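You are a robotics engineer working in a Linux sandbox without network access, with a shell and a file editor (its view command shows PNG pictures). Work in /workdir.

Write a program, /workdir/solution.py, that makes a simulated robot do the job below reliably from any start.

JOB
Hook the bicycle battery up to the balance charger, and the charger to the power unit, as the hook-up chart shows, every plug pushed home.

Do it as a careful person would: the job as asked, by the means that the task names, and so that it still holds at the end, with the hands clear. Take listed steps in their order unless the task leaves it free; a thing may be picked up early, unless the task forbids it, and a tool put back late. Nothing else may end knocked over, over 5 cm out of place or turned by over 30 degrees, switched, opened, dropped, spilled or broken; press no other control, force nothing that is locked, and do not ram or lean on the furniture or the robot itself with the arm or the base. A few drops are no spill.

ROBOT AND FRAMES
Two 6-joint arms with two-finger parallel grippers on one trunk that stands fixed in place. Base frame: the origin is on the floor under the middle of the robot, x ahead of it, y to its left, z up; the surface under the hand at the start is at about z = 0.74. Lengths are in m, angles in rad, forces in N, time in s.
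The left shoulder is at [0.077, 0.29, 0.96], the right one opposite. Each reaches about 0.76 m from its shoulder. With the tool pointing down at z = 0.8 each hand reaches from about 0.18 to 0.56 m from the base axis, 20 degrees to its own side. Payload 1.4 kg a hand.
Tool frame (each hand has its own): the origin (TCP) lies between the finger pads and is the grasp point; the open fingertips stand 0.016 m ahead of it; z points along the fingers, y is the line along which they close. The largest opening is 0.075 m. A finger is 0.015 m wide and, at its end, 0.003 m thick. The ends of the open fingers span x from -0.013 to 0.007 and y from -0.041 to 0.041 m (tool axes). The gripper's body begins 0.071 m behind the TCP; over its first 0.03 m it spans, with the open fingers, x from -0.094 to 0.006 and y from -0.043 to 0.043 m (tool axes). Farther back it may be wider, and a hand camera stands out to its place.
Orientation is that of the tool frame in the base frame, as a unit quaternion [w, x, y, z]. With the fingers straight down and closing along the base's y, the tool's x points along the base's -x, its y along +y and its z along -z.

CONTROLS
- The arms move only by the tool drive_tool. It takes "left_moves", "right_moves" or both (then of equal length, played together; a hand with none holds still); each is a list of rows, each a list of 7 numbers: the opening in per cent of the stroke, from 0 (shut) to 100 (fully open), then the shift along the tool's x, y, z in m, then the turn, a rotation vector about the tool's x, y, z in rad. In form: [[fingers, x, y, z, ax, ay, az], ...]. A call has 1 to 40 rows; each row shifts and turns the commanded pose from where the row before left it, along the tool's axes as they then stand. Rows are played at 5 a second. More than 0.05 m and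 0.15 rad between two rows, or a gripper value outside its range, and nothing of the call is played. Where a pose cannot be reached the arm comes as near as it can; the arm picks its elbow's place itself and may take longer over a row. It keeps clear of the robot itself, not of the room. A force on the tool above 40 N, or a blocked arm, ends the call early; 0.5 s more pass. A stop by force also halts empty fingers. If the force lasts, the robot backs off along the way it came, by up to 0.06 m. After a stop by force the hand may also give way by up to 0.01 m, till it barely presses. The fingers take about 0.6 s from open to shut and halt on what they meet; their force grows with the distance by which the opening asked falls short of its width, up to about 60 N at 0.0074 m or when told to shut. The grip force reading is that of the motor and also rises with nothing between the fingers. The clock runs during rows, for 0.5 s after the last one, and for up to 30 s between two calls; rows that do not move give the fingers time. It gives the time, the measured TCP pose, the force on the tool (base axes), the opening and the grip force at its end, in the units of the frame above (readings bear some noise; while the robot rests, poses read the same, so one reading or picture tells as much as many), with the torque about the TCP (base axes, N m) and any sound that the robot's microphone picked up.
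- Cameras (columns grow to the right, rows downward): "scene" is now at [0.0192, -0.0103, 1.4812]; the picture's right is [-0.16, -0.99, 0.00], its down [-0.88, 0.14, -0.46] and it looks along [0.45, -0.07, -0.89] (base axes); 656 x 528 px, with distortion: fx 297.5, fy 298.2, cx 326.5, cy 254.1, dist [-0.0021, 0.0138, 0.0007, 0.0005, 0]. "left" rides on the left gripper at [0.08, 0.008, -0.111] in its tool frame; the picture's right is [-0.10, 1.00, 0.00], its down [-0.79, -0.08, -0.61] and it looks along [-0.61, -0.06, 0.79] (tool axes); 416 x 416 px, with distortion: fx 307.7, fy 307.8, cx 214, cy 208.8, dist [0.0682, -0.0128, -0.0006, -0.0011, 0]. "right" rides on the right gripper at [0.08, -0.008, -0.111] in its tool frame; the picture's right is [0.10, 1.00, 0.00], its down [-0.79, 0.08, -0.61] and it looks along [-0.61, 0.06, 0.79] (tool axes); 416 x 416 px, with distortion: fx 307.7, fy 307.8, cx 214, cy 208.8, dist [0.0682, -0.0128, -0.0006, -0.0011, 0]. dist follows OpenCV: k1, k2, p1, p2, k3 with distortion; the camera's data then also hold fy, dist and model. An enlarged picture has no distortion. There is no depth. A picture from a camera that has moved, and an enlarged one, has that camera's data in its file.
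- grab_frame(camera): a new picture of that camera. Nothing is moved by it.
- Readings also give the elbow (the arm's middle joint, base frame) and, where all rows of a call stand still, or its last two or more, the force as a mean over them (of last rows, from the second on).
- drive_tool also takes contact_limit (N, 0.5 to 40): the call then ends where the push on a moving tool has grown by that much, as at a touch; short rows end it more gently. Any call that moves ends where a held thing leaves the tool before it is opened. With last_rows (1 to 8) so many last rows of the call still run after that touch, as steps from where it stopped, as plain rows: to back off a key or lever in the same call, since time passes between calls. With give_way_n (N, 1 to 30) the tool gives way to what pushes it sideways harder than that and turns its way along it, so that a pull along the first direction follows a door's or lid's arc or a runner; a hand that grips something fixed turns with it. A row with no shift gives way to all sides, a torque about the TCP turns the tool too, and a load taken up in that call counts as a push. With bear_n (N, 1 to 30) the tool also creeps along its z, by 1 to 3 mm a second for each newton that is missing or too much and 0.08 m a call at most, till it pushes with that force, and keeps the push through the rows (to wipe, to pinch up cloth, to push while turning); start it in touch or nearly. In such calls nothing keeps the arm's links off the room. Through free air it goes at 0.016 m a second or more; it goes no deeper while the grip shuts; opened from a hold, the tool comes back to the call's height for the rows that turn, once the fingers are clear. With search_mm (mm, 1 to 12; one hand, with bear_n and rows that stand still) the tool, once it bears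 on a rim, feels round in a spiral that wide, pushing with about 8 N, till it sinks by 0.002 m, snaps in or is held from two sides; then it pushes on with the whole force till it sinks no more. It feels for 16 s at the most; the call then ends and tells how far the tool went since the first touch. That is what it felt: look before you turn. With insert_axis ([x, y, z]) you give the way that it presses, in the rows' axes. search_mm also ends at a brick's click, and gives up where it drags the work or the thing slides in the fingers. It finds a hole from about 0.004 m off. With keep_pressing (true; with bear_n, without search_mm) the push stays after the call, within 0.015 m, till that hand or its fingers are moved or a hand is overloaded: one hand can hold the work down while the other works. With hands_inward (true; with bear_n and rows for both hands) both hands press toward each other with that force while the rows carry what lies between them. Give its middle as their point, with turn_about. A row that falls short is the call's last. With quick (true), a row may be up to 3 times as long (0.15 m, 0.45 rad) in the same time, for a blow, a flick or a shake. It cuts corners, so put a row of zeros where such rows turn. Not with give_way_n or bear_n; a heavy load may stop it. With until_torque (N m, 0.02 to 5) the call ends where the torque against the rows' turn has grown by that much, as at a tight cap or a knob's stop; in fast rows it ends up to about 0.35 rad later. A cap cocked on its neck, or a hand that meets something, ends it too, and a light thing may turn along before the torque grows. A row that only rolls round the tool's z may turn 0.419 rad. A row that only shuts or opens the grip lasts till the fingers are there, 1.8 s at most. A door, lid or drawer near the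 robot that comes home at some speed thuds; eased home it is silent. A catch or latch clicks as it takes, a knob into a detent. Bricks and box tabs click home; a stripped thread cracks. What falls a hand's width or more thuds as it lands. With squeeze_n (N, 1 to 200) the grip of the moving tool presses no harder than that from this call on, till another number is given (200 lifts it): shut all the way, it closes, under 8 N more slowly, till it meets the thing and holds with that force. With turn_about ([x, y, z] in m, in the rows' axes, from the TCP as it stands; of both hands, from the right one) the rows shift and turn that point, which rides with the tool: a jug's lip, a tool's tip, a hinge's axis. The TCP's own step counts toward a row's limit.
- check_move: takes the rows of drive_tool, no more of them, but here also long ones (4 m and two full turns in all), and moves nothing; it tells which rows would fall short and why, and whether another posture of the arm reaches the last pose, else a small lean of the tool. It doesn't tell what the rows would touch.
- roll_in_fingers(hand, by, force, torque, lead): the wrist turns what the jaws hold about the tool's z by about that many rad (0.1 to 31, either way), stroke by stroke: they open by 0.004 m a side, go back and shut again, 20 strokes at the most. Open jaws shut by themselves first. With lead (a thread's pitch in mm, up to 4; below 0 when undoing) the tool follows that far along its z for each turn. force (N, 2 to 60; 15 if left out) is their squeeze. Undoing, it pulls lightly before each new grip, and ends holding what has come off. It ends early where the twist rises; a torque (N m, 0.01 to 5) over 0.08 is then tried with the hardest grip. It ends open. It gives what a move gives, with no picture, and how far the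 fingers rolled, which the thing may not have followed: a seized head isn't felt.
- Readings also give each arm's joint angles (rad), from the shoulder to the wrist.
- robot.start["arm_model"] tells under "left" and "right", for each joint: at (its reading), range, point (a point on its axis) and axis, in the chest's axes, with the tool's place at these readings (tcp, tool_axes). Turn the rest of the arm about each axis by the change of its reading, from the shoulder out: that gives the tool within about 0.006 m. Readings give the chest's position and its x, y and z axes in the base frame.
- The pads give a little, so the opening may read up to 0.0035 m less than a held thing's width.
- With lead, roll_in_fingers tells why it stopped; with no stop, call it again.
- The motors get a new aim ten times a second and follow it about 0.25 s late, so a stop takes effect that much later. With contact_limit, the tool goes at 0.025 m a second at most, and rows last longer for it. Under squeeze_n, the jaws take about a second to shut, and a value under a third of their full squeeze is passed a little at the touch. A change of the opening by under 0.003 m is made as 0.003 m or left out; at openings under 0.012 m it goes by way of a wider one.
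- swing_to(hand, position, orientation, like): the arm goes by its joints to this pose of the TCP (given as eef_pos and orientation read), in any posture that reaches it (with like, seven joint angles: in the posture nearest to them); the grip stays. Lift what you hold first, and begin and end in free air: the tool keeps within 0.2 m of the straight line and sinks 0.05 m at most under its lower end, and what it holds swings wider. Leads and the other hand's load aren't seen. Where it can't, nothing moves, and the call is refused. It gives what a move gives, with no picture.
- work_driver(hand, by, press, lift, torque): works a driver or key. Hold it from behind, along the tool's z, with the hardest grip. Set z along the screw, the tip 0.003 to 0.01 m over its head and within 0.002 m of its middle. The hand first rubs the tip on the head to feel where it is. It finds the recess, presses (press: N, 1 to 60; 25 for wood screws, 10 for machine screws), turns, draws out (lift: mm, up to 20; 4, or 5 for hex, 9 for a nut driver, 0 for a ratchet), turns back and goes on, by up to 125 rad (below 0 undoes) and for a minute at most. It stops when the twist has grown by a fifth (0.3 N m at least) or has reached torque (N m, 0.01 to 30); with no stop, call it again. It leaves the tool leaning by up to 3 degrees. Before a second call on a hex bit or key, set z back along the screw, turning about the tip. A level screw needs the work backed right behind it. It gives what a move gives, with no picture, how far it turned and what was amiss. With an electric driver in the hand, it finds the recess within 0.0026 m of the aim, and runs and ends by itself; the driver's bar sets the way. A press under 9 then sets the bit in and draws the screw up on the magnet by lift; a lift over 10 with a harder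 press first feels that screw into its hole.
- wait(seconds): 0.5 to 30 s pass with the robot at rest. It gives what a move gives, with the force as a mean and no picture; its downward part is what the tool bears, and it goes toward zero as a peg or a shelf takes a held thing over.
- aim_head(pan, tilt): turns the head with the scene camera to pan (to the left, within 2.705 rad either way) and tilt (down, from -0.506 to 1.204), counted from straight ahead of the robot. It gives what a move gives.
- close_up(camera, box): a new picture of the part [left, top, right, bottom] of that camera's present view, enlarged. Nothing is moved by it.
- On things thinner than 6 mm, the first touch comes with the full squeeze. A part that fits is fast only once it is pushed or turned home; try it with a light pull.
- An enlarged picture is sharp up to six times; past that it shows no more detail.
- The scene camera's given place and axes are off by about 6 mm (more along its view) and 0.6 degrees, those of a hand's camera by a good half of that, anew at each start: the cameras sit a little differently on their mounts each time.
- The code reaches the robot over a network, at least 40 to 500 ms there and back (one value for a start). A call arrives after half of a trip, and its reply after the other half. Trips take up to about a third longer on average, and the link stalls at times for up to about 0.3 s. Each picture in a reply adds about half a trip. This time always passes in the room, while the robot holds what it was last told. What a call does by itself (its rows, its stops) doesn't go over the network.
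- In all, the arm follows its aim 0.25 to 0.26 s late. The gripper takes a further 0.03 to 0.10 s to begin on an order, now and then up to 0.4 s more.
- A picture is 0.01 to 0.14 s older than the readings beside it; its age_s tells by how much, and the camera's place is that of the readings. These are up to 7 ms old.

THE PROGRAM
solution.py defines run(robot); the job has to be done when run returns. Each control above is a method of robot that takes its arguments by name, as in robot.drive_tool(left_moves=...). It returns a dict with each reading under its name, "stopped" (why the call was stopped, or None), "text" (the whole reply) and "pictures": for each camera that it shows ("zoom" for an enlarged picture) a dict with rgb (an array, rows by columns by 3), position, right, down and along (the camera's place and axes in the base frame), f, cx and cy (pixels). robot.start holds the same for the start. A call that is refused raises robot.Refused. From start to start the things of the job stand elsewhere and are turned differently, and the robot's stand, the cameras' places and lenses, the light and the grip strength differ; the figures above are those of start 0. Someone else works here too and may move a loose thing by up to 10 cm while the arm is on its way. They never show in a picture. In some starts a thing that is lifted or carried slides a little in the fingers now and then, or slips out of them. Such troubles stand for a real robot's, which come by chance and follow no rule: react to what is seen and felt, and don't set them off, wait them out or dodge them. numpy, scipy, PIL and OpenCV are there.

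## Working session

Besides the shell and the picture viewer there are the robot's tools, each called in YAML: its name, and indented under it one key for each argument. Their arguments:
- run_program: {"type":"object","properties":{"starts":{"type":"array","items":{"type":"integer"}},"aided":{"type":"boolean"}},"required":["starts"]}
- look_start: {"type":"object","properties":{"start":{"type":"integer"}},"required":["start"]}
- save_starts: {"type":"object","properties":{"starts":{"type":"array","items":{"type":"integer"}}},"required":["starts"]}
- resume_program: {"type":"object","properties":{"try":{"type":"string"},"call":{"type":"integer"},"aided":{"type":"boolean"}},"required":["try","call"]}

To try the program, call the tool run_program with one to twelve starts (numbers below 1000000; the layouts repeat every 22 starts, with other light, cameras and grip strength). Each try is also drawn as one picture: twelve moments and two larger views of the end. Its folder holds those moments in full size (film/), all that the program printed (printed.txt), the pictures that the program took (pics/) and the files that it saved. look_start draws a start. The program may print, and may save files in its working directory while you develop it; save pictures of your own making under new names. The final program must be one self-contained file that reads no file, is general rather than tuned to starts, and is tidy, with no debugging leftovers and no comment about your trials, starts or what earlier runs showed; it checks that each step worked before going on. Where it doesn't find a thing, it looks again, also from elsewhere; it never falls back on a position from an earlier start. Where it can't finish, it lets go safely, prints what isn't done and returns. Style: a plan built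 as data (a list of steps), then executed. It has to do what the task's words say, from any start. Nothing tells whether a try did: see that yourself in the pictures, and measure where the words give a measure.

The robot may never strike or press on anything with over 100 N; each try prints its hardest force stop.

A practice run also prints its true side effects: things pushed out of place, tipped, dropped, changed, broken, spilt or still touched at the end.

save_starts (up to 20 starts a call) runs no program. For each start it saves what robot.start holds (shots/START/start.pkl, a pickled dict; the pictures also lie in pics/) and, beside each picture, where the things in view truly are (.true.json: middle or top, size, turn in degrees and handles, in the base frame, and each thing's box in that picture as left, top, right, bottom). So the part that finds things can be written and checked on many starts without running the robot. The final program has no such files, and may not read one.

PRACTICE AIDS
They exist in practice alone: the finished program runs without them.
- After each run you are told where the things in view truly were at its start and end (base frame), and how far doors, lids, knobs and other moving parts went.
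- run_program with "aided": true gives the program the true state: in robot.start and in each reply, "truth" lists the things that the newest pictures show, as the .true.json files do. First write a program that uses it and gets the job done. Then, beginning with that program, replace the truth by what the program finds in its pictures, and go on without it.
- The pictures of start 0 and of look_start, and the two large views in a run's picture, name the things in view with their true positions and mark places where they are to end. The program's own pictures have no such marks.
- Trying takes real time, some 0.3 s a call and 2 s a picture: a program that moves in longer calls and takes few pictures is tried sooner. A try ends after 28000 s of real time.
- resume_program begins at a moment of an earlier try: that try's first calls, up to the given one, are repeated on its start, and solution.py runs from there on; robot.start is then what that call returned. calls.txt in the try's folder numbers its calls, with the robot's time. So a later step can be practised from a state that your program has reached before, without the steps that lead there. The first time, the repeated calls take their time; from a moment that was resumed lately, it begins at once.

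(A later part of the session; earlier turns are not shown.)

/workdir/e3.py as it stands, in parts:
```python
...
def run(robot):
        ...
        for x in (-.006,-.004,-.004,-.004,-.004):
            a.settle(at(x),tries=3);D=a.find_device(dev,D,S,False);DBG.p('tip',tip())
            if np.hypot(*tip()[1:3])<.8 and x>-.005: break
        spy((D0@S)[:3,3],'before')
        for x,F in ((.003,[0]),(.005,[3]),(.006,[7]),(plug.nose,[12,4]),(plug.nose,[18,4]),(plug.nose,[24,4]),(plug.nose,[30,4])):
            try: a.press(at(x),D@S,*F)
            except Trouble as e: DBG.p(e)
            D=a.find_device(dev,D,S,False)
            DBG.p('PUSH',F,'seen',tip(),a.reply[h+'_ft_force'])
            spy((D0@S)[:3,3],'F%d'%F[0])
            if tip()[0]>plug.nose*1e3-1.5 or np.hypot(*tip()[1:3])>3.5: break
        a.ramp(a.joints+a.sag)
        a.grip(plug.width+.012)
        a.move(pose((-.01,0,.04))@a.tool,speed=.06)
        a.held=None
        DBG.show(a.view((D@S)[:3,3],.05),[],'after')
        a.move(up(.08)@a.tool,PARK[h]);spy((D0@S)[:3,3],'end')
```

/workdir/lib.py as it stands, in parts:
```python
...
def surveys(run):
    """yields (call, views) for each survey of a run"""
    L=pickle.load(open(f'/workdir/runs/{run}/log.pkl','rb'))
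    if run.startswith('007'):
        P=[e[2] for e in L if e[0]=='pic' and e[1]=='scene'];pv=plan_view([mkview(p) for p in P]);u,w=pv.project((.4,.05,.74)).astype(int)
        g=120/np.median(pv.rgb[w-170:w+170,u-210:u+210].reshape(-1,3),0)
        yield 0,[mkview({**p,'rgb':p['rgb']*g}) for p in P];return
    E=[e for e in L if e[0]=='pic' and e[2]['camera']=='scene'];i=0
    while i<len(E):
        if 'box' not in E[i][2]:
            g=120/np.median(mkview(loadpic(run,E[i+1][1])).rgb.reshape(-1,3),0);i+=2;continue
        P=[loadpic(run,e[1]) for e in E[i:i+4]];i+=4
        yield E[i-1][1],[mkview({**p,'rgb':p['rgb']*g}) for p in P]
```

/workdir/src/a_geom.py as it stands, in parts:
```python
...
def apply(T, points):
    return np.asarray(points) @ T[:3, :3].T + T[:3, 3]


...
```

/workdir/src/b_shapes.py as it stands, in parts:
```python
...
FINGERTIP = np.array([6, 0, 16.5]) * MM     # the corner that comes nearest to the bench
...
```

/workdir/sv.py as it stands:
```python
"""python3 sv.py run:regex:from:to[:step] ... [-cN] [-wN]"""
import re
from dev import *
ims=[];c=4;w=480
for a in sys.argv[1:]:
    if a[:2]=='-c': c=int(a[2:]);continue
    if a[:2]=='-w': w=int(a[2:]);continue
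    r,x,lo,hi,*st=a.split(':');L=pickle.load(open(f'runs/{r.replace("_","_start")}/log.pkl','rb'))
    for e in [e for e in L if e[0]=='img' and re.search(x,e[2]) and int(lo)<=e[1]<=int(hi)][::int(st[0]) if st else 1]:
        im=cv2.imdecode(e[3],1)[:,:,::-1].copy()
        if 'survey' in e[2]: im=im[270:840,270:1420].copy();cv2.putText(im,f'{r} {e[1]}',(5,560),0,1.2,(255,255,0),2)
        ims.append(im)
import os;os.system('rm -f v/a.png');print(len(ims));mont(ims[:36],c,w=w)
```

View /workdir/v/a.png

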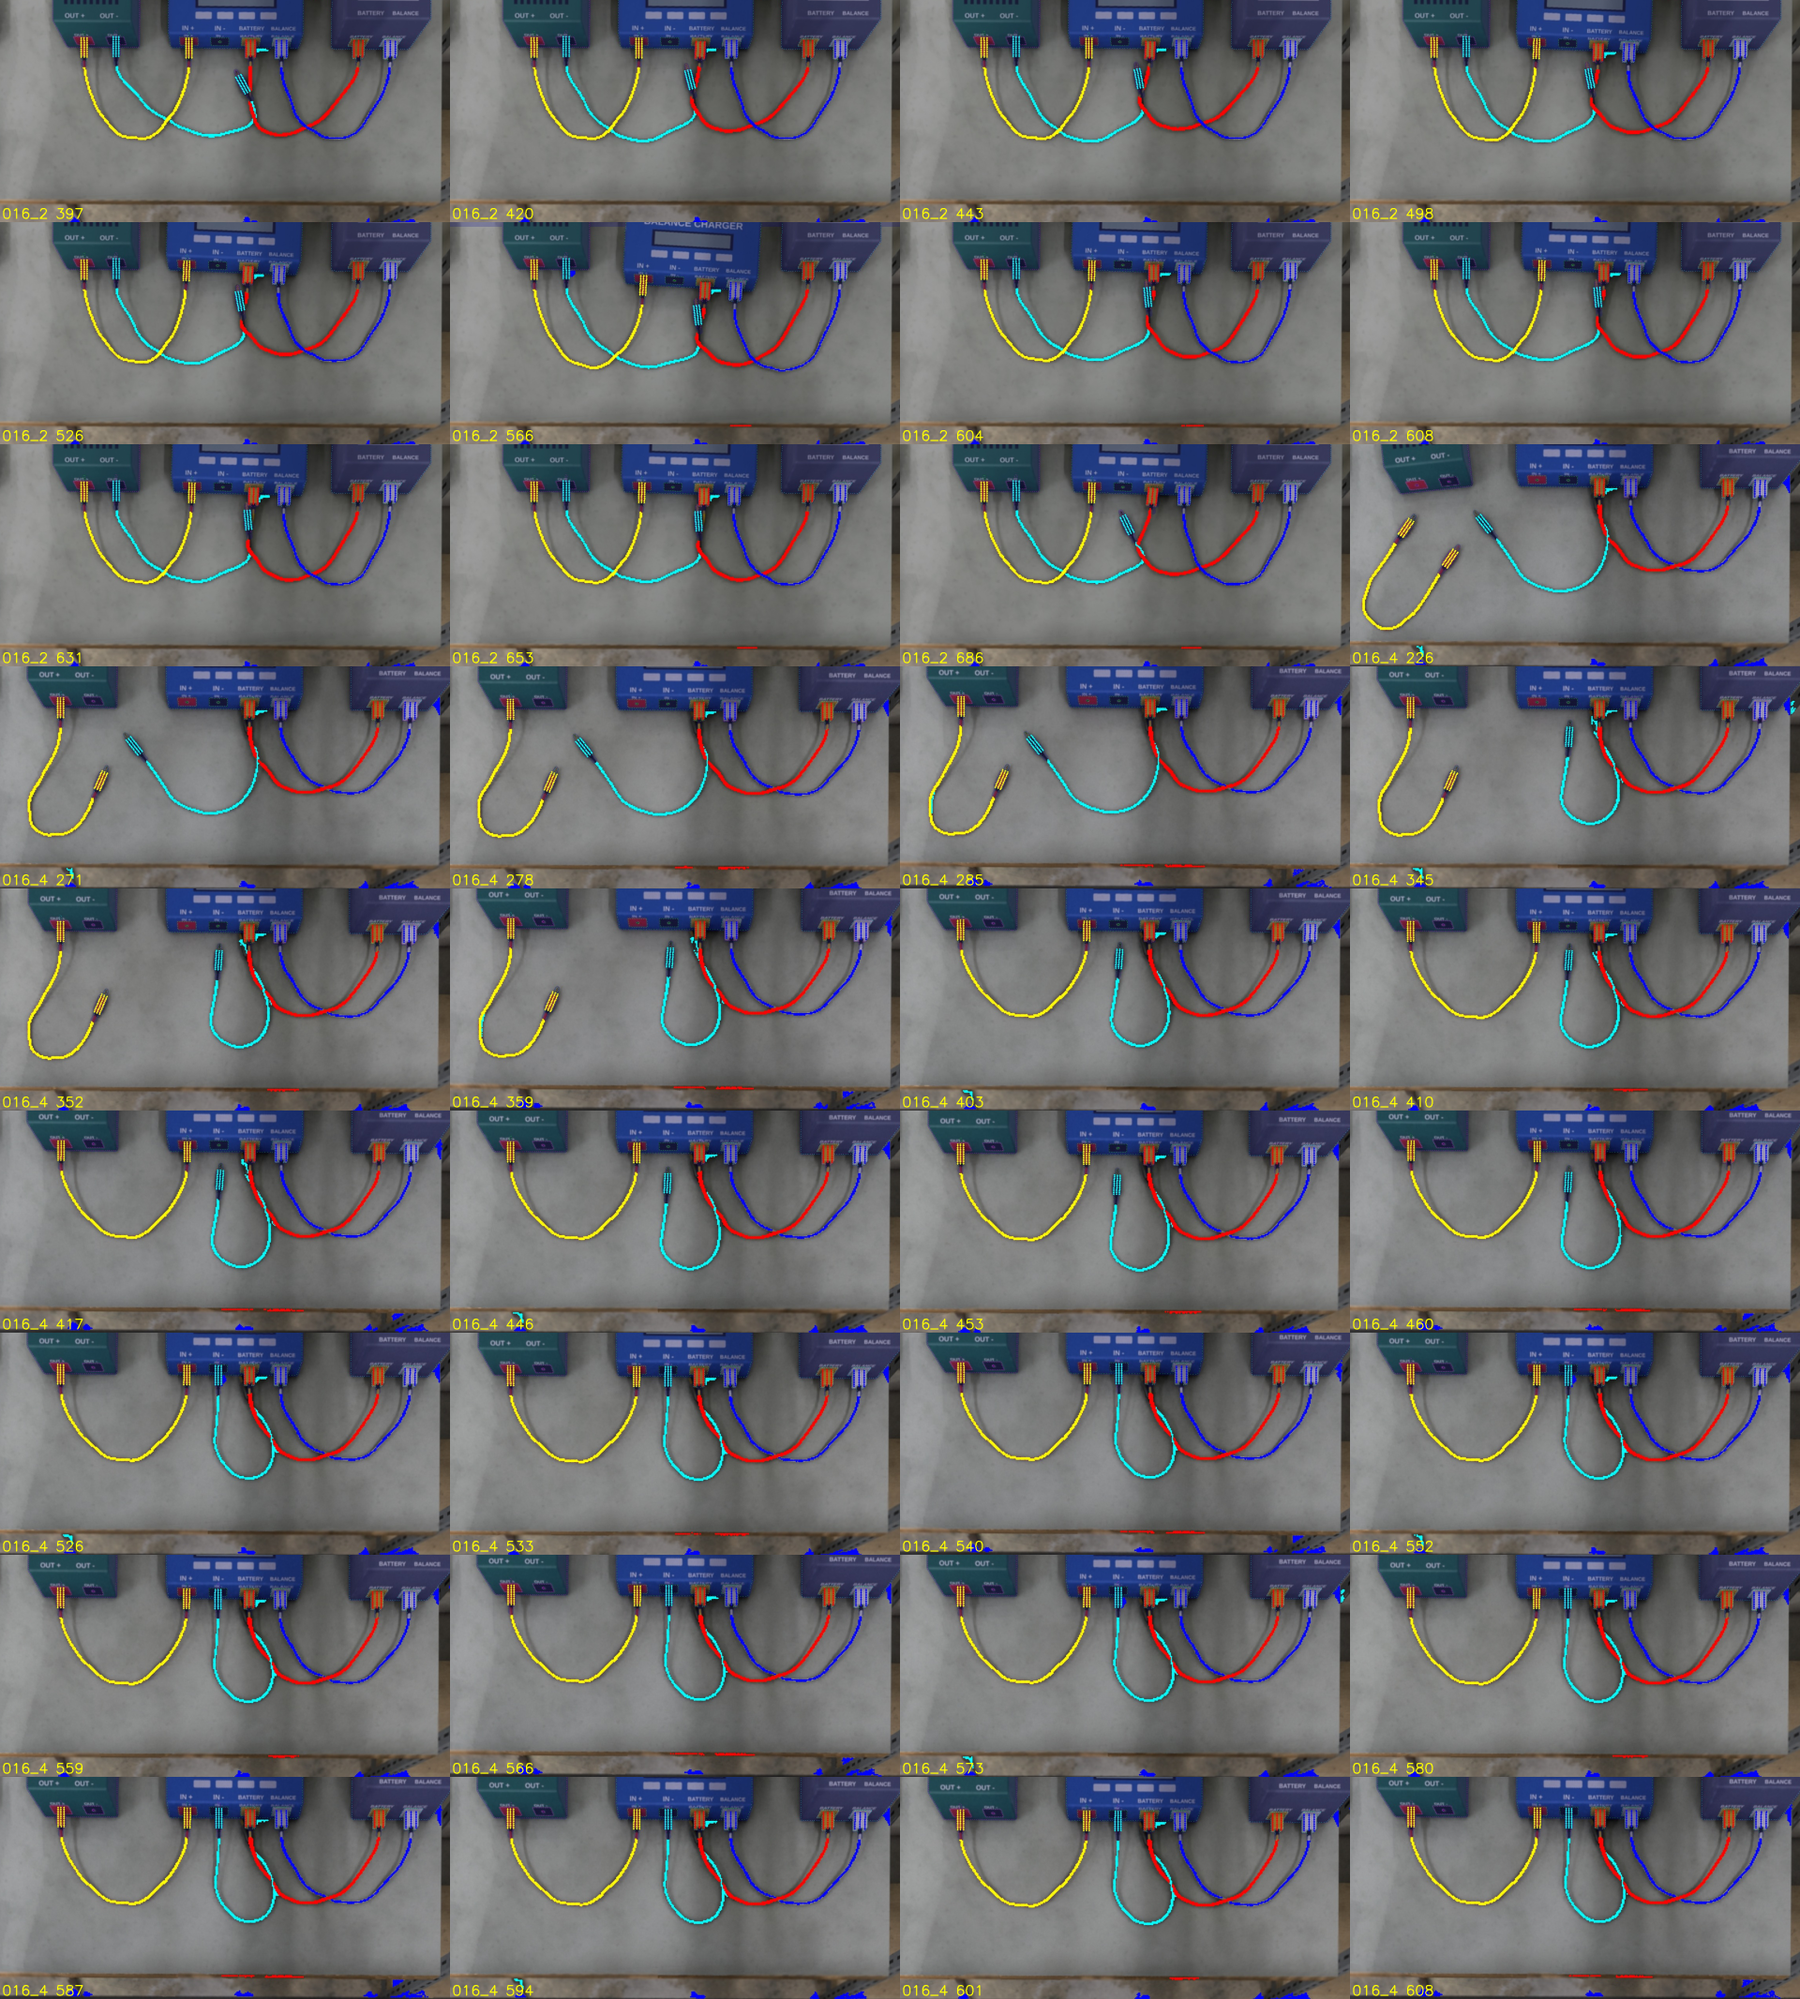

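```bash
cd /workdir && python3 sv.py 016_2:survey:20:397 016_4:survey:160:212 -c4 -w480; grep -E 'CHOICE|efforts' runs/016_start2/notes.txt | cut -c1-190 | head -28;  grep -E 'CHOICE|efforts' runs/016_start4/notes.txt | cut -c1-190 | sed -n 7,10p
```

```text
14
[29 42] efforts [('cy', 0.04), ('by', 1.11), ('cw', 1.17), ('bw', 0.09)]
[30 42] CHOICE (('charger', 'yellow'), 'right', 0, True) tilt 30.00 cost 0.49 space 55.05 [439.31 -70.25] -16.77 -> [475.98 -47.48]
[66 99] efforts [('by', 1.11), ('cw', 1.16), ('bw', 0.09)]
[67 99] CHOICE (('battery', 'white'), 'right', 0, True) tilt 38.00 cost 0.46 space 162.87 [ 396.91 -343.38] -3.45 -> [ 477.19 -292.9 ]
[103 155] efforts [('by', 1.11), ('cw', 1.16)]
[104 155] CHOICE (('charger', 'white'), 'right', 0.0, False) tilt 30.00 cost 0.82 space 69.10 [ 401.49 -248.41] -10.74 -> [ 431.41 -108.41]
[124 189] efforts [('by', 0.11), ('cw', 1.05)]
[125 189] CHOICE (('battery', 'yellow'), 'right', 0, True) tilt 38.00 cost 0.47 space 18.87 [ 407.59 -157.76] -20.16 -> [ 484.46 -243.03]
[160 243] efforts [('cw', 0.07)]
[161 243] CHOICE (('charger', 'white'), 'right', 0, True) tilt 30.00 cost 0.47 space 52.51 [ 418.7  -124.69] 52.17 -> [ 485.81 -109.73]
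[210 307] efforts [('pr', 0.14), ('cr', 1.16), ('pb', 1.12), ('cb', 2.07)]
[213 307] CHOICE (('power unit', 'red'), 'left', 0.0, False) tilt 30.00 cost 0.71 space 116.91 [326.06 230.09] 13.08 -> [356.39 230.09]
[234 341] efforts [('pr', 0.42), ('cr', 1.16), ('pb', 1.12), ('cb', 2.07)]
[235 341] CHOICE (('power unit', 'red'), 'left', 0, True) tilt 35.00 cost 0.44 space 125.88 [354.3  226.83] 2.75 -> [470.64 234.47]
[269 390] efforts [('cr', 1.16), ('pb', 1.13), ('cb', 2.07)]
[270 390] CHOICE (('charger', 'red'), 'left', 0.0, False) tilt 30.00 cost 0.86 space 44.24 [351.33 136.81] -24.25 -> [441.28  46.81]
[292 426] efforts [('cr', 1.04), ('pb', 2.13), ('cb', 2.07)]
[293 426] CHOICE (('power unit', 'black'), 'left', 0.012, False) tilt 30.00 cost 1.00 space 3.40 [384.8   87.99] 25.66 -> [411.28 117.99]
[315 464] efforts [('cr', 0.04), ('pb', 2.1), ('cb', 2.07)]
[316 464] CHOICE (('charger', 'red'), 'left', 0, True) tilt 30.00 cost 0.50 space 43.05 [440.87  60.02] -38.01 -> [482.59  52.24]
[352 519] efforts [('pb', 0.1), ('cb', 2.07)]
[353 519] CHOICE (('power unit', 'black'), 'left', 0, True) tilt 35.00 cost 0.46 space 25.06 [409.77 112.9 ] 31.00 -> [480.31 181.41]
[397 580] efforts [('cb', 2.07)]
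[398 580] CHOICE (('charger', 'black'), 'right', 0.012, False) tilt 30.00 cost 1.11 space 2.46 [429.56 -46.86] 28.84 -> [441.52 -16.86]
[420 615] efforts [('cb', 2.06), ('cy', 1.3)]
[421 615] CHOICE (('charger', 'black'), 'right', 0.006, False) tilt 30.00 cost 1.11 space 2.55 [436.85 -39.61] 14.33 -> [441.51  -9.61]
[443 648] efforts [('cb', 2.06), ('cy', 0.3)]
[444 648] CHOICE (('charger', 'yellow'), 'left', 0, True) tilt 30.00 cost 0.70 space 5.55 [483.46 -54.02] -2.85 -> [485.92 -55.56]
[166 250] efforts [('cy', 3.13)]
[167 250] CHOICE (('charger', 'black'), 'left', 0.0, False) tilt 30.00 cost 0.90 space 28.48 [452.78  55.07] 8.83 -> [444.57 -14.93]
[187 285] efforts [('cy', 0.12)]
[188 285] CHOICE (('charger', 'yellow'), 'right', 0, True) tilt 30.00 cost 0.51 space 19.09 [399.76  25.18] 74.52 -> [495.88 -53.33]
```

View /workdir/v/a.png

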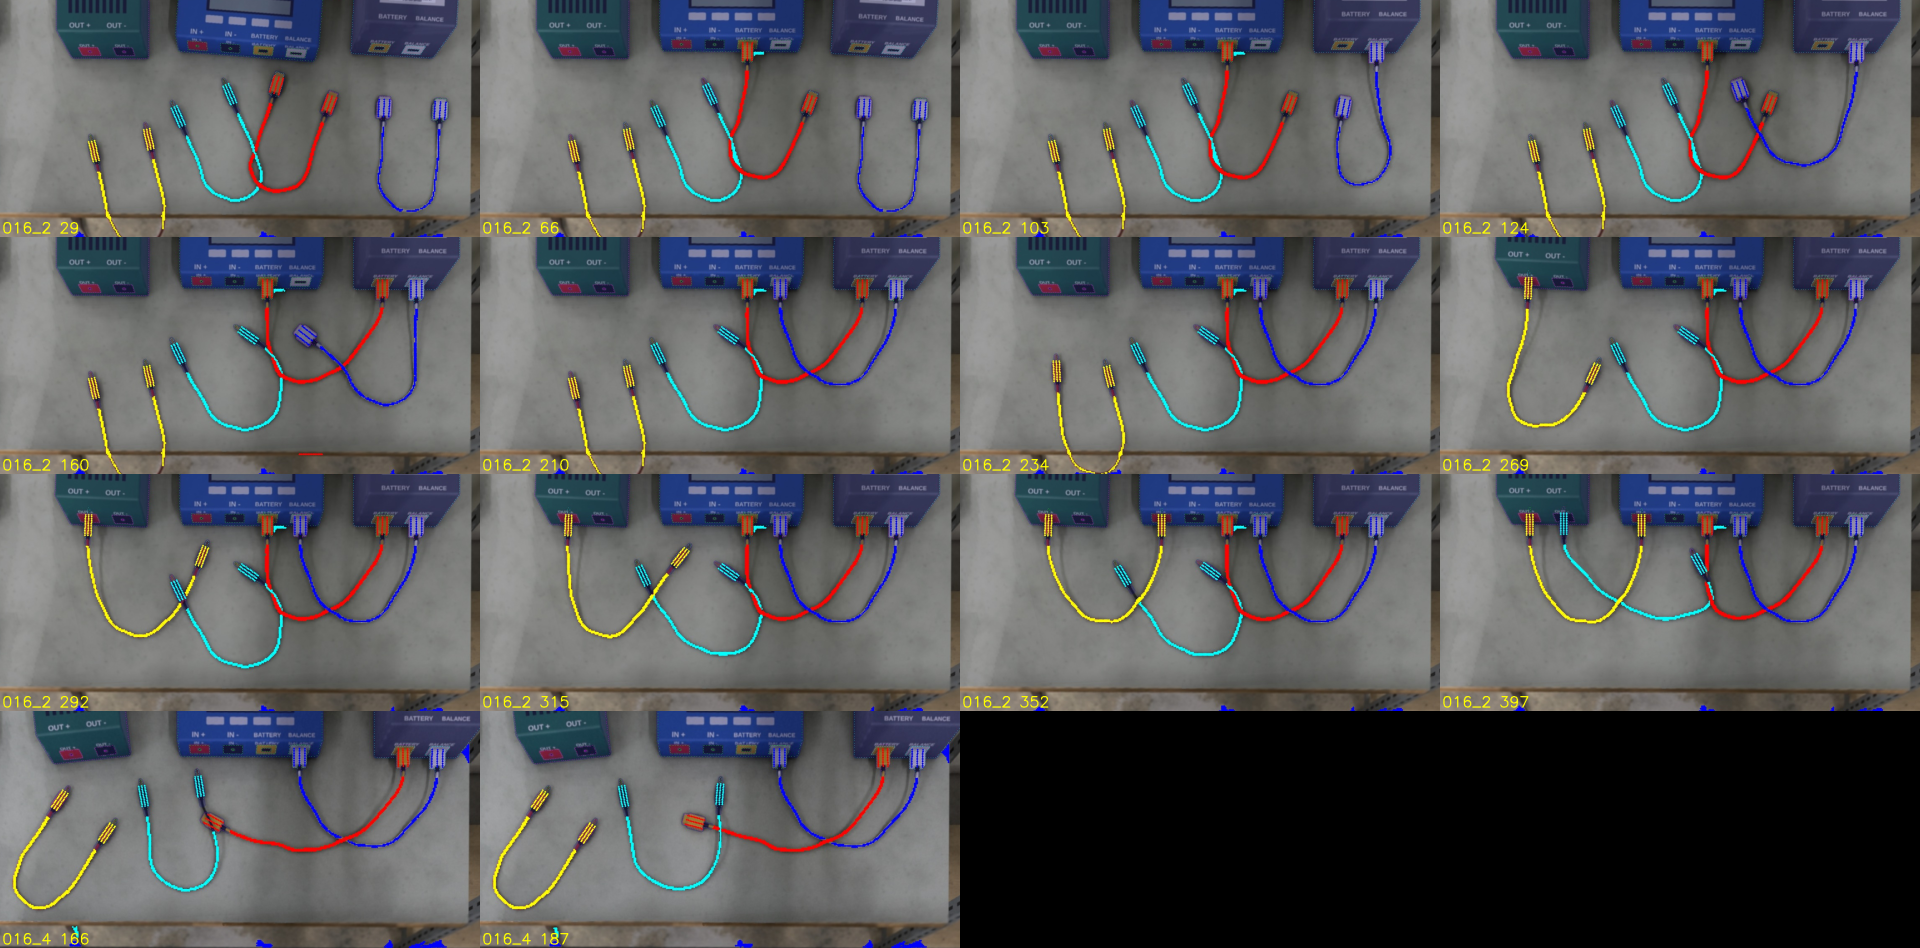

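```bash
cd /workdir && python3 sv.py '016_0:held:198:213' '016_7:held:490:505' '016_4:held:286:433' '016_2:held:500:1100' -c7 -w270; for s in 0 7 4 2; do grep -B1 'has slipped' runs/016_start$s/notes.txt | grep held | cut -c1-150; done
```

```text
32
[213 304] held 0.39 [-1.78  0.59 -0.04  0.03 -1.3   0.09] slid 0.45 [-0.72  0.61 -1.57  0.03 10.44  0.13] 10.50
[505 725] held 0.38 [-0.28 -0.35  0.03 -0.01  6.83 -0.07] slid 0.28 [-0.36  0.77 -0.7   0.01  8.77  0.02] 10.60
[332 496] held 0.30 [ 1.07 -0.15 -0.02 -0.01  0.93  0.  ] slid 0.25 [ 0.3   0.21  0.14 -0.   10.37  0.07] 10.50
[433 624] held 0.39 [-0.17 -0.44  0.    0.01  2.18 -0.03] slid 0.38 [-0.11 -0.08 -0.49 -0.    9.3  -0.01] 10.50
[516 739] held 0.39 [ 3.39 -0.79  0.33  0.01 -5.55  0.  ] slid 0.36 [ 0.58  0.63  0.91  0.01 16.99 -0.01] 10.60
[621 888] held 0.35 [-1.5   2.07  0.53  0.01 19.83  0.18] slid 0.35 [-0.06  2.06  0.1  -0.01 20.58  0.18] 11.00
[676 958] held 0.31 [-0.44 -0.19 -0.   -0.02 -0.6   0.04] slid 0.25 [-0.15 -0.15 -0.39 -0.01  2.55  0.05] 11.00
[780 1112] held 0.27 [ 0.63  0.08 -0.   -0.   -0.11  0.03] slid 0.35 [ 0.1  -0.26  0.5  -0.01 -0.89  0.02] 10.80
[808 1151] held 0.32 [-5.88 -0.16  0.39  0.    3.86  0.02] slid 0.38 [-1.06 -0.08 -2.08 -0.    2.67  0.01] 11.20
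[898 1282] held 0.23 [ 3.38 -0.19 -0.11 -0.    1.87  0.  ] slid 0.24 [ 0.57  0.04  0.87  0.01 10.03  0.  ] 11.20
[952 1353] held 0.37 [-4.3  -0.06  0.31 -0.01  4.16  0.03] slid 0.36 [-0.96  0.09 -1.65 -0.01  3.33  0.02] 11.20
[975 1386] held 0.39 [-0.29 -0.81 -0.   -0.02 -0.6   0.03] slid 0.37 [-0.95  0.22 -1.41  0.01  1.69  0.06] 11.20
[997 1418] held 0.23 [ 5.96 -0.14 -0.37  0.    3.5   0.02] slid 0.18 [ 1.09 -0.05  1.9  -0.01 16.17  0.01] 11.20
[1020 1450] held 0.25 [ 1.54  0.41 -0.07  0.    2.33  0.02] slid 0.29 [ 0.74  0.27  0.93 -0.01  6.73  0.05] 11.20
[1042 1482] held 0.38 [ 1.46 -0.18 -0.11 -0.    4.24 -0.02] slid 0.38 [ 0.36 -0.2   0.59 -0.01  5.29 -0.01] 11.20
[1097 1553] held 0.21 [ 1.12  0.28  0.05 -0.   -2.31  0.04] slid 0.32 [ 1.98  0.47  3.38 -0.   10.46  0.03] 11.20
```

View /workdir/v/a.png

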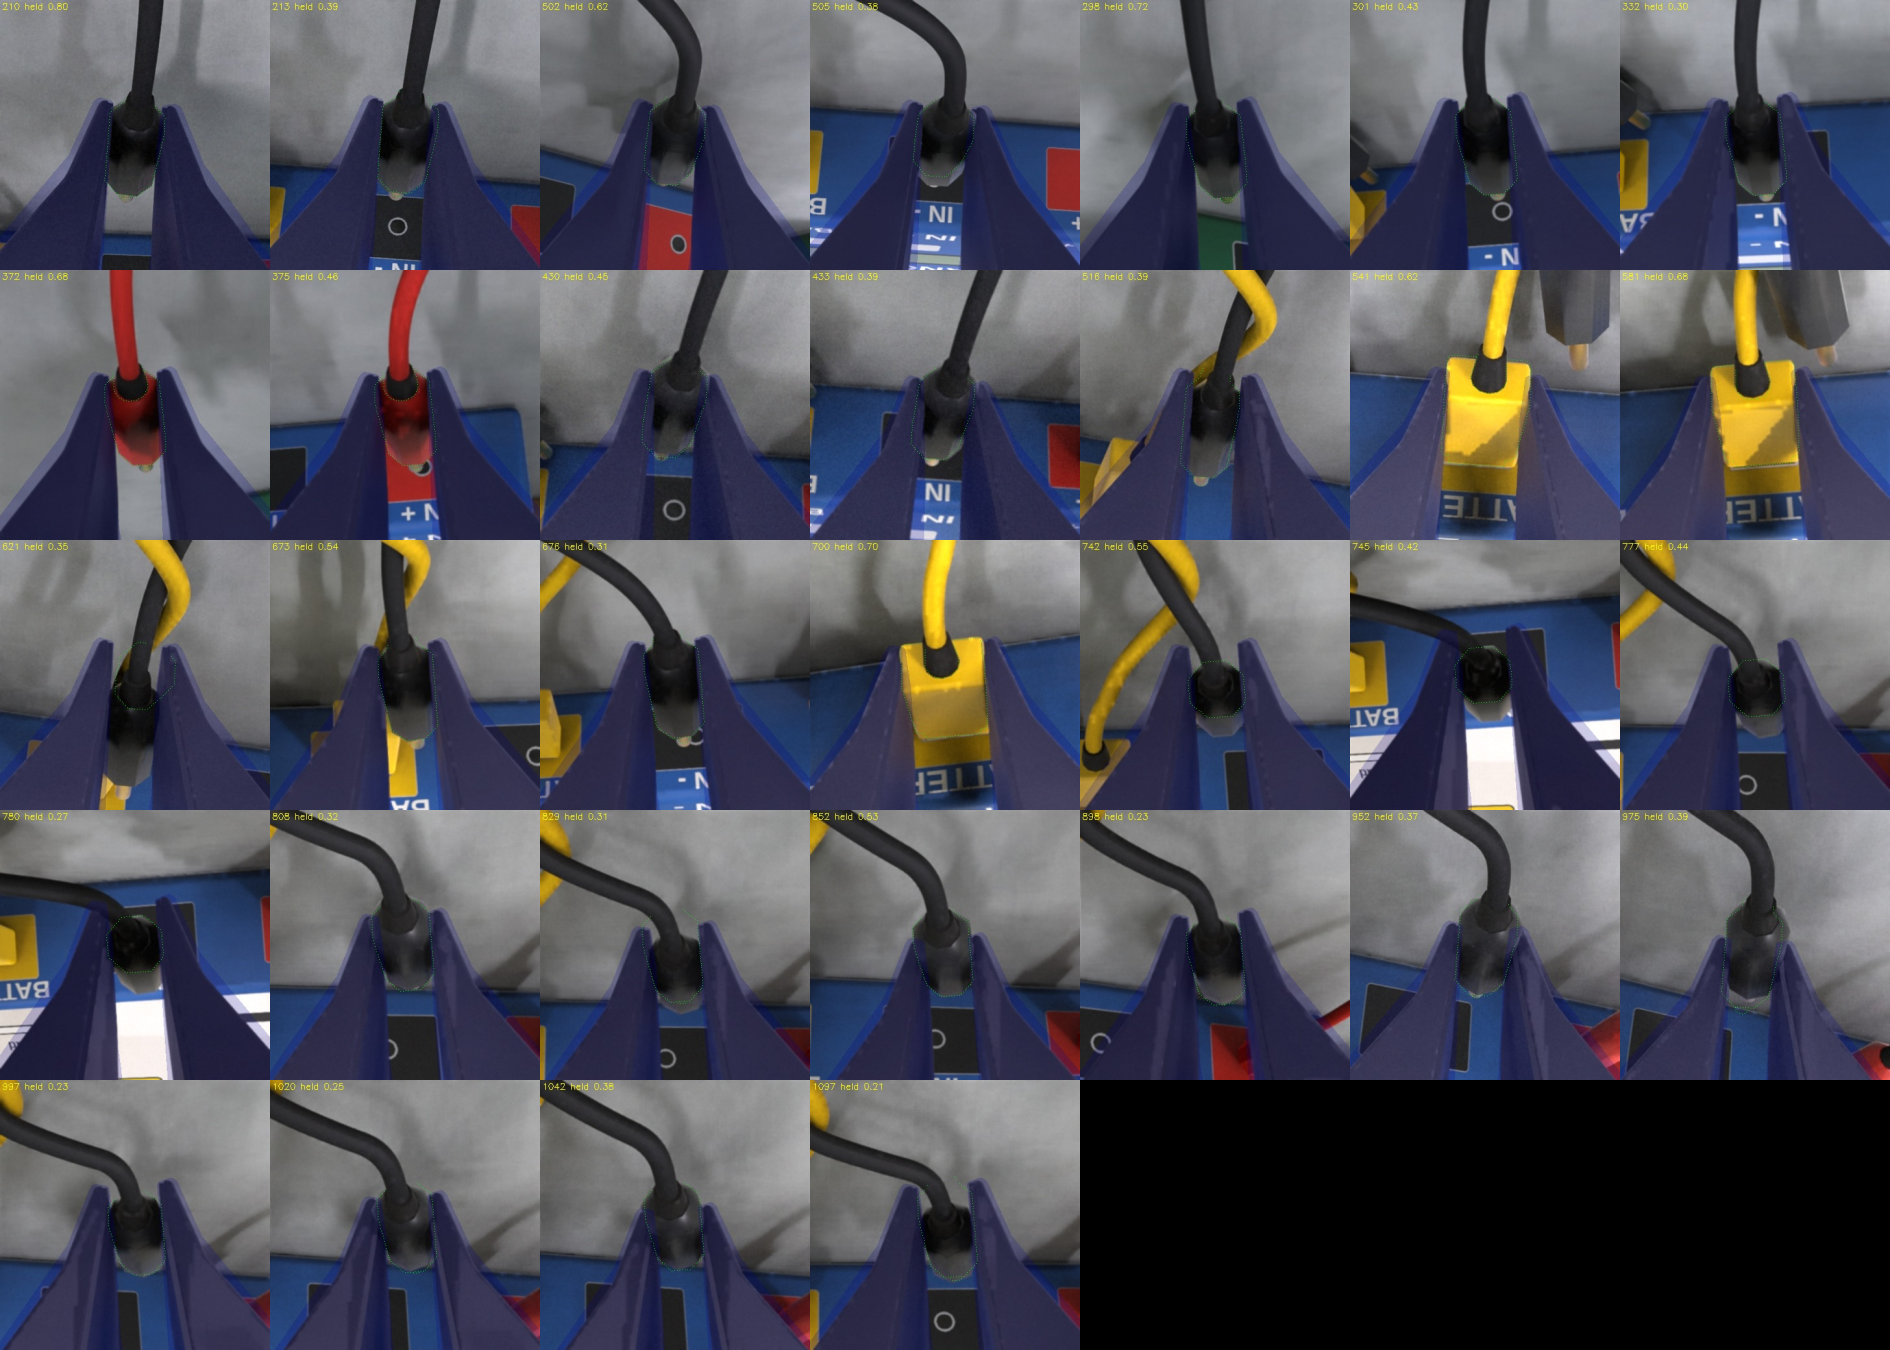

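```bash
cd /workdir && cat > nt.sh <<'E'
#!/bin/bash
# nt.sh 016_6 from to [exclude-regex]
awk -F'[][ ]' -v a=$2 -v b=$3 '$2>=a && $2<=b' /workdir/runs/${1/_/_start}/notes.txt | grep -v -E "${4:-settle|device|loose|socket|fits|survey|check|clearance}" | sed -E 's/ +/ /g; s/([0-9]\.[0-9])[0-9] /\1 /g' | cut -c1-150
E
chmod +x nt.sh; ./nt.sh 016_6 26 122; echo; ./nt.sh 016_0 28 78; echo; ./nt.sh 016_5 36 78
```

```text
[26 41] CHOICE (('charger', 'yellow'), 'left', 0, True) tilt 30.0 cost 0.5 space 27.6 [482.2 -12.06] 10.2 -> [531.6 2. ]
[28 55] plug 0.9 [ 2.5 -0.6 -4.0 -0. 0.7 0.56]
[32 59] plug 0.9 [-0.1 0.5 0.7 -0.3 -0.0 -0.1 ]
[35 63] plug 0.8 [-1.1 0.1 -1.6 -0.0 0.0 -0.01]
[35 63] grasp miss [ 0.7 -1.1 0.1 0.0 0.0 -0.06]
[36 64] gap 17.00
[38 66] held 0.9 [ 0.3 0.0 0.0 0.3 -0.1 -0.31] slid 0.9 [-0.6 0.1 0.5 0.3 0.1 -0.23] 17.00
[40 69] tip [-40.9 -6.2 14.3 -0.4 -0.5 -0.22]
[41 69] held 0.7 [-0.0 -0.0 0.0 0.2 -0.0 -0.07] slid 0.8 [-0.8 0.0 0.4 0.2 0.1 0.01] 17.00
[43 71] tip [-11.8 -2.6 0.2 -0.5 -0.2 -0.14]
[47 74] tip [-4.7 -0.6 -3.2 -0.1 0.1 0.08]
[51 77] tip [-4.6 0.0 0.1 0.0 0.1 0.04]
[54 84] tip [ 0.7 -2.7 5.5 0.1 0.7 -0.59]
[54 84] MISSED
[57 90] held 0.7 [-0.0 0. 0.0 0.0 0.1 -0.03] slid 0.8 [-0.8 0.0 0.4 0.0 0.4 -0.03] 17.00
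[59 92] tip [-7.2 -0.8 5.9 -0.5 -1.1 -0.18]
[63 95] tip [-3.2 0.3 -1.0 0.1 0.1 -0.01]
[67 98] tip [-4.6 1.3 -1.3 0.1 0.1 0.02]
[71 101] tip [-4.0 0.8 -1.2 -0.0 -0.0 0.04]
[75 104] tip [-4.0 0.8 -1.2 -0.0 -0.0 0.03]
[79 107] tip [-4.3 0.6 -1.3 -0.0 -0.0 -0.01]
[82 114] tip [ 0.7 -4.3 3.5 0.2 0.5 -0.33]
[82 114] MISSED
[85 119] held 0.6 [-0.1 0. 0.0 -0.0 0.6 -0.14] slid 0.6 [-0.5 -0.1 0.8 -0.0 -5.9 0.16] 17.00
[87 122] tip [-12.5 -0.0 3.6 -0.4 -0.1 0.17]
[90 124] tip [-4.2 -0.3 1.9 -0.1 0.0 0.07]
[93 130] tip [ 0.6 -2.4 0.2 0.3 0.9 -0.58]
[94 133] PUSH 8
[95 133] tip [ 0.5 -2.3 1.6 0.1 0.4 -0.79]
[96 136] PUSH 14
[97 136] tip [ 0.3 -2.4 1.1 0.7 0.9 1.89]
[97 136] MISSED
[100 142] held 0.6 [-0.0 -0. 0.0 -0.1 0.1 -0.08] slid 0.6 [-0.5 -0.1 0.9 -0.0 -6.6 0.17] 17.00
[102 144] tip [-9.9 0.7 0.6 -0.1 -0.1 0.54]
[106 148] tip [-4.6 0.3 -4.2 0.0 0.1 -0.13]
[110 150] tip [-4.6 0.4 -2.5 0.2 0.2 -0.06]
[114 154] tip [-4.2 0.2 -2.2 0.0 0.0 0.02]
[117 156] tip [-4.0 0.4 -1.3 -0.0 -0.1 0.05]
[120 163] tip [ 0.5 -2.2 2.9 0.0 0.9 -0.32]
[120 163] MISSED
[122 168] TROUBLE shift_plug the yellow plug does not go in

[28 41] CHOICE (('charger', 'yellow'), 'right', 0, True) tilt 30.0 cost 0.4 space 38.1 [447.9 -36.01] -17.9 -> [479.1 -56.24]
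[30 54] plug 0.9 [-0.0 4.4 4.3 0.0 0.0 0.08]
[34 58] plug 0.9 [-1.0 0.5 1.4 -0.1 0.1 -0.13]
[37 61] plug 0.9 [-0.3 -0.0 -0.0 -0.1 -0.1 -0.14]
[37 61] grasp miss [ 1.8 1.2 0.4 0.2 -0.3 0.05]
[38 62] gap 16.80
[40 64] held 0.8 [-2.5 0. 0.0 0.0 0.6 -0.01] slid 0.8 [-2.1 0.0 -0.2 0.1 0.5 0.02] 16.80
[42 67] tip [-36.6 2.2 7.1 0.5 -0.9 -0.33]
[43 67] held 0.8 [ 0. 0.0 0. 0.1 0.0 -0.08] slid 0.8 [-0.0 0. 0.0 0.1 0.0 -0.09] 16.80
[45 70] tip [-12.5 -0.0 -0.8 0.1 -0.3 -0.1 ]
[49 73] tip [-4.1 -0.3 -0.6 -0.1 0.2 0.05]
[52 79] tip [-0.4 -3.1 -2.7 -0.5 1.0 0.17]
[52 79] MISSED
[55 84] held 0.7 [ 0.2 0.0 0.0 -0.0 -1.7 0.01] slid 0.8 [-0.6 -0.0 0.5 0. -1.3 0.02] 16.80
[55 84] SLID
[57 87] tip [-9.7 -0.1 0.3 0.1 -0.2 -0.35]
[60 89] tip [-3.7 -1.5 -0.2 0.1 -0.0 -0.17]
[63 91] tip [-3.5 -1.4 0.0 0.1 -0.0 -0.16]
[67 94] tip [-3.2 -0.2 0.3 -0.1 0.1 -0.06]
[70 100] tip [-0.7 1.5 0.9 -0.4 0.7 0.47]
[71 102] PUSH 8
[72 102] tip [ 0.9 0.3 1.0 -0.5 0.9 0.7 ]
[73 105] PUSH 14
[74 105] tip [ 2.7 0.2 1. -0.4 0.6 0.66]
[75 110] TEXT None ['heard: snap']
[75 110] PUSH 20

[36 65] gap 17.20
[38 66] held 0.8 [ 0.5 0.0 0.0 0.2 0.0 -0.14] slid 0.8 [-0.3 0.1 0.4 0.2 0.2 -0.06] 17.20
[40 69] tip [-37.4 -0.9 12.5 -0.6 -0.6 -0.48]
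[41 69] held 0.7 [ 0.1 -0.0 0.0 0.2 -0.2 -0.1 ] slid 0.8 [-0.5 0.0 0.3 0.2 -0.1 -0.03] 17.20
[43 72] tip [-13.6 -4.7 1.2 -0.3 -0.4 -0.63]
[46 74] tip [-4.2 -1.4 -0.0 -0.0 0.0 -0.01]
[50 77] tip [-5.1 0.4 -1.1 0.2 0.3 -0.08]
[52 79] tip [-3.8 -0.3 -0.6 -0.0 -0.0 0.02]
[55 86] tip [ 1.0 0.4 1.3 0.3 0.9 -0.39]
[56 88] PUSH 8
[57 88] tip [ 0.8 1.0 4.6 -0.0 -0.0 -2.08]
[57 88] MISSED
[60 96] held 0.6 [-0.3 0. 0.0 0.2 1. -0.1 ] slid 0.7 [-2.0 0.0 1.5 -0.0 -3.5 0.17] 17.00
[62 98] tip [-11.8 5.1 1.8 0.2 0.0 -0.09]
[66 101] tip [-4.1 -0.7 -0.1 -0.2 0.3 -0.19]
[69 109] tip [ 1.6 -1.1 -1.1 0.4 0.7 -0.34]
[70 111] PUSH 8
[71 111] tip [ 2.3 -0.6 -1.0 0.7 1.0 -0.45]
[72 114] PUSH 14
[73 114] tip [ 4.7 -0.3 -1.0 0.4 0.5 -0.23]
[74 118] TEXT None ['heard: snap']
[74 118] PUSH 20
```

```bash
cd /workdir && cat > dr.py <<'E'
"""python3 dr.py 016_6 t0 t1"""
from lib import *
L=pickle.load(open('runs/'+sys.argv[1].replace('_','_start')+'/log.pkl','rb'));p=None
np.set_printoptions(precision=1,formatter={'float':lambda x:'%.1f'%x,'int':lambda x:'%3d'%x});I=[0,1,3,4,5,6]
for e in L:
    if e[0]!='drive':continue
    r=e[6]
    if float(sys.argv[2])<=r['time_s']<=float(sys.argv[3]):
        print(e[1][0],'%.1f n%d'%(r['time_s'],e[5]),'lead',((e[2]-e[4])*1e3).round().astype(int)[I],'dq',((e[4]-p[4])*1e3).round().astype(int)[I],'dp',(apply(e[3],FINGERTIP)-apply(p[3],FINGERTIP))*1e3,'F',r[e[1]+'_ft_force']);q=e[4]
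    p=e
print(q)
E
python3 dr.py 016_6 70 115;python3 dr.py 016_6 143 164
```

```text
l 71.0 n7 lead [ -4  23 -22  19  -8  -6] dq [-47  99 -131  24 -23 -35] dp [28.4 6.0 -13.9] F [-3.4, 1.6, 0.6]
l 72.4 n3 lead [ -3  13   4   4   5  -5] dq [-10  33 -71  36   0  -7] dp [10.3 -0.2 1.7] F [2.3, -3.1, -0.7]
l 73.3 n2 lead [ -1 -17  11   0   5  -6] dq [ -1  -1  10  -7   0  -1] dp [-0.9 1.5 -2.0] F [1.4, -1.9, -1.2]
l 74.3 n2 lead [ -1 -20  10   6   5  -9] dq [  1   0   6   1   0   1] dp [-1.9 0.9 -1.7] F [2.2, -3.2, -1.1]
l 75.4 n2 lead [ -2 -23   1   4   8  -8] dq [ -1  -2   0   8   2  -3] dp [-1.0 1.8 0.2] F [3.7, -3.7, -2.5]
l 76.4 n2 lead [ -1 -26  -1  -4   3  -7] dq [  0   0   0   0  -2   2] dp [-0.4 -0.4 -0.1] F [0.0, 0.1, -1.8]
l 77.4 n2 lead [ -2 -24   1  -7   8 -10] dq [  0  -5  -3   1   2  -2] dp [1.6 -0.6 3.4] F [1.2, -1.8, -2.0]
l 80.7 n13 lead [ -8  18  -8  -8   1  -7] dq [ -6  15 -46  29 -10 -14] dp [5.2 -1.2 3.8] F [-8.0, 5.1, 2.4]
l 84.3 n15 lead [-18   7  -3 -95  46   1] dq [ -3   8 -22  20   0   0] dp [1.5 1.1 0.8] F [-8.2, 2.0, 0.3]
l 87.4 n12 lead [ -5 -24  13 -14  16   4] dq [  2  -7  38 -41   3   3] dp [-1.5 -0.1 -5.1] F [2.0, -2.4, -1.6]
l 89.5 n8 lead [  4 -21   8   1   8  11] dq [ 48 -133 233 -97  30  44] dp [-36.3 0.1 6.1] F [3.0, -1.4, -1.1]
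l 91.6 n6 lead [ -5  14  -5  16  -8  -4] dq [-34  81 -143  39 -14 -31] dp [28.5 -0.9 -2.0] F [-3.7, 2.3, 0.7]
l 93.0 n3 lead [ -2  10   7   6  -2  -5] dq [ -9  33 -67  38 -11  -4] dp [7.3 -1.6 0.1] F [0.1, -0.9, -0.7]
l 93.9 n2 lead [  0   5  28 -13   6   0] dq [  3   8  -6  16   9   4] dp [-2.9 1.9 -3.3] F [-3.2, 2.4, 0.4]
l 94.9 n2 lead [ -3 -25  27 -14  -6  -6] dq [  0  -2  11 -10  -5  -2] dp [-1.2 -0.0 -1.9] F [2.8, -2.6, -2.1]
l 96.0 n2 lead [  0 -29  29 -11   2   2] dq [  1  -1   3  -4   0   0] dp [-0.4 -0.4 -0.4] F [3.9, -3.2, -0.9]
l 97.0 n2 lead [ -1 -26  20  -6   0   3] dq [  0  -7  11  -2   0   0] dp [-1.7 1.3 0.2] F [2.9, -2.8, -1.1]
l 98.0 n2 lead [  1  -1   5  -1   2   4] dq [ -2   1   2  -3  -2   0] dp [0.1 0.5 -0.9] F [-3.0, 3.5, -0.4]
l 99.1 n2 lead [  1  -3  11  -2   1   3] dq [  1   0  -8   3   2   0] dp [1.6 -1.5 2.5] F [-2.8, 2.8, -0.3]
l 100.0 n2 lead [ -1  -1  22  -8  -7   3] dq [  1   1  -1   3   0   0] dp [-0.5 -0.3 -0.1] F [-2.2, 1.8, -0.4]
l 101.0 n2 lead [ -1  -6  16  -3  -8   3] dq [ -1   0  10 -10   0   0] dp [-0.3 1.0 -2.0] F [1.1, -0.5, 0.3]
l 102.1 n2 lead [  1  -1   2   9  -3   2] dq [  0   0   0   0   0   0] dp [-0.0 0.1 0.0] F [1.6, -0.8, -0.1]
l 103.1 n2 lead [  1   1  -3  14  -4   3] dq [  1   0   0   0   0   0] dp [-0.4 -0.5 0.0] F [-0.4, -0.1, 0.3]
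l 104.1 n2 lead [  0   2  -8  18  -6   3] dq [  0   0   0   0   0   0] dp [0.0 0.0 0.0] F [-0.1, -0.5, -0.2]
l 105.2 n2 lead [  1   2  11  -5  -2   4] dq [  1   0 -23  28   0   0] dp [0.6 -1.2 5.2] F [-2.0, 1.3, -0.2]
l 106.2 n2 lead [  1   2  28 -18  -2   4] dq [ -2   1   0  -4   0   0] dp [1.1 0.2 -0.2] F [1.1, -0.3, 0.9]
l 107.1 n2 lead [  0  -9  15  -4  -1   4] dq [  2  -1  22 -23   0   0] dp [-2.0 -0.1 -4.4] F [5.7, -5.0, -1.2]
l 110.9 n15 lead [ -6  19  -6   6  -5  -7] dq [ -6  16 -46  27  -7  -4] dp [5.9 -1.6 3.5] F [-3.4, 2.5, 0.6]
l 114.0 n13 lead [-16   3  10 -79  37  -5] dq [ -2  13 -33  30   3  -3] dp [1.9 1.1 1.2] F [-3.0, -0.8, 1.4]
[0.6 1.0 0.0 1.1 0.6 1.9 0.6]
l 144.2 n6 lead [ -4  12   7   0  -2  -9] dq [-29  89 -157  54 -14 -26] dp [27.0 -2.8 -3.1] F [-6.4, 3.6, 1.7]
l 145.5 n3 lead [ -5  13   2   3 -10 -14] dq [ -6  24 -42  16  -2  -7] dp [6.2 -0.6 -0.9] F [-3.5, 3.5, 1.0]
l 146.5 n2 lead [ -2   8  16  -5  -1  -5] dq [ -1   6 -10   1 -12 -14] dp [1.0 -1.8 -0.2] F [-2.3, 1.4, 0.8]
l 147.5 n2 lead [ -1 -21  14  -1  11   5] dq [  0  -2  13  -7   7   1] dp [-1.4 2.4 -2.4] F [0.6, -1.7, -0.7]
l 148.6 n2 lead [ -1 -21   6  -4   8   5] dq [ -1  -3  -5  13  -2   0] dp [-0.5 0.7 2.3] F [2.2, -1.1, -2.7]
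l 149.5 n2 lead [  0 -18  13 -13  11   6] dq [  1   1   0  -3   2   0] dp [0.5 -0.4 -0.3] F [0.9, -1.1, -1.4]
l 150.5 n2 lead [  0 -23  14 -13   8   8] dq [  0   0   0   0   0   0] dp [0.1 -0.0 0.1] F [-1.3, 0.6, -1.2]
l 151.6 n2 lead [ -2 -26  20  -9   3   7] dq [  0   0  -1  -9   0   0] dp [1.9 -1.7 1.1] F [3.9, -2.2, -1.3]
l 152.6 n2 lead [ -2 -26  19  -5   4   6] dq [  0  -2   4   5   0   2] dp [-1.9 1.2 -0.6] F [3.0, -2.3, -0.8]
l 153.6 n2 lead [ -2 -24  14 -10   4   0] dq [  0   0   1  -1   0   0] dp [0.1 0.2 -0.0] F [1.0, -0.4, -1.1]
l 154.8 n2 lead [ -2 -26  15  -4   3   1] dq [  0   0  -1  -4   0   0] dp [1.1 -0.9 0.7] F [2.3, -1.9, -1.5]
l 155.7 n2 lead [ -3 -24  13   2   2   0] dq [  1  -3   4   0   2   0] dp [-0.8 0.5 0.0] F [2.5, -1.7, -0.7]
l 159.2 n14 lead [ -6  11   6 -13   8  -5] dq [ -8  22 -58  43 -18  -7] dp [4.6 -1.2 2.4] F [-5.7, 4.1, 0.7]
l 162.8 n15 lead [-15   3   5 -96  48  -3] dq [ -1   5 -17  16   4  -3] dp [1.3 1.1 1.3] F [-9.7, 3.8, 1.1]
[0.6 1.0 0.0 1.1 0.5 1.9 0.6]
```

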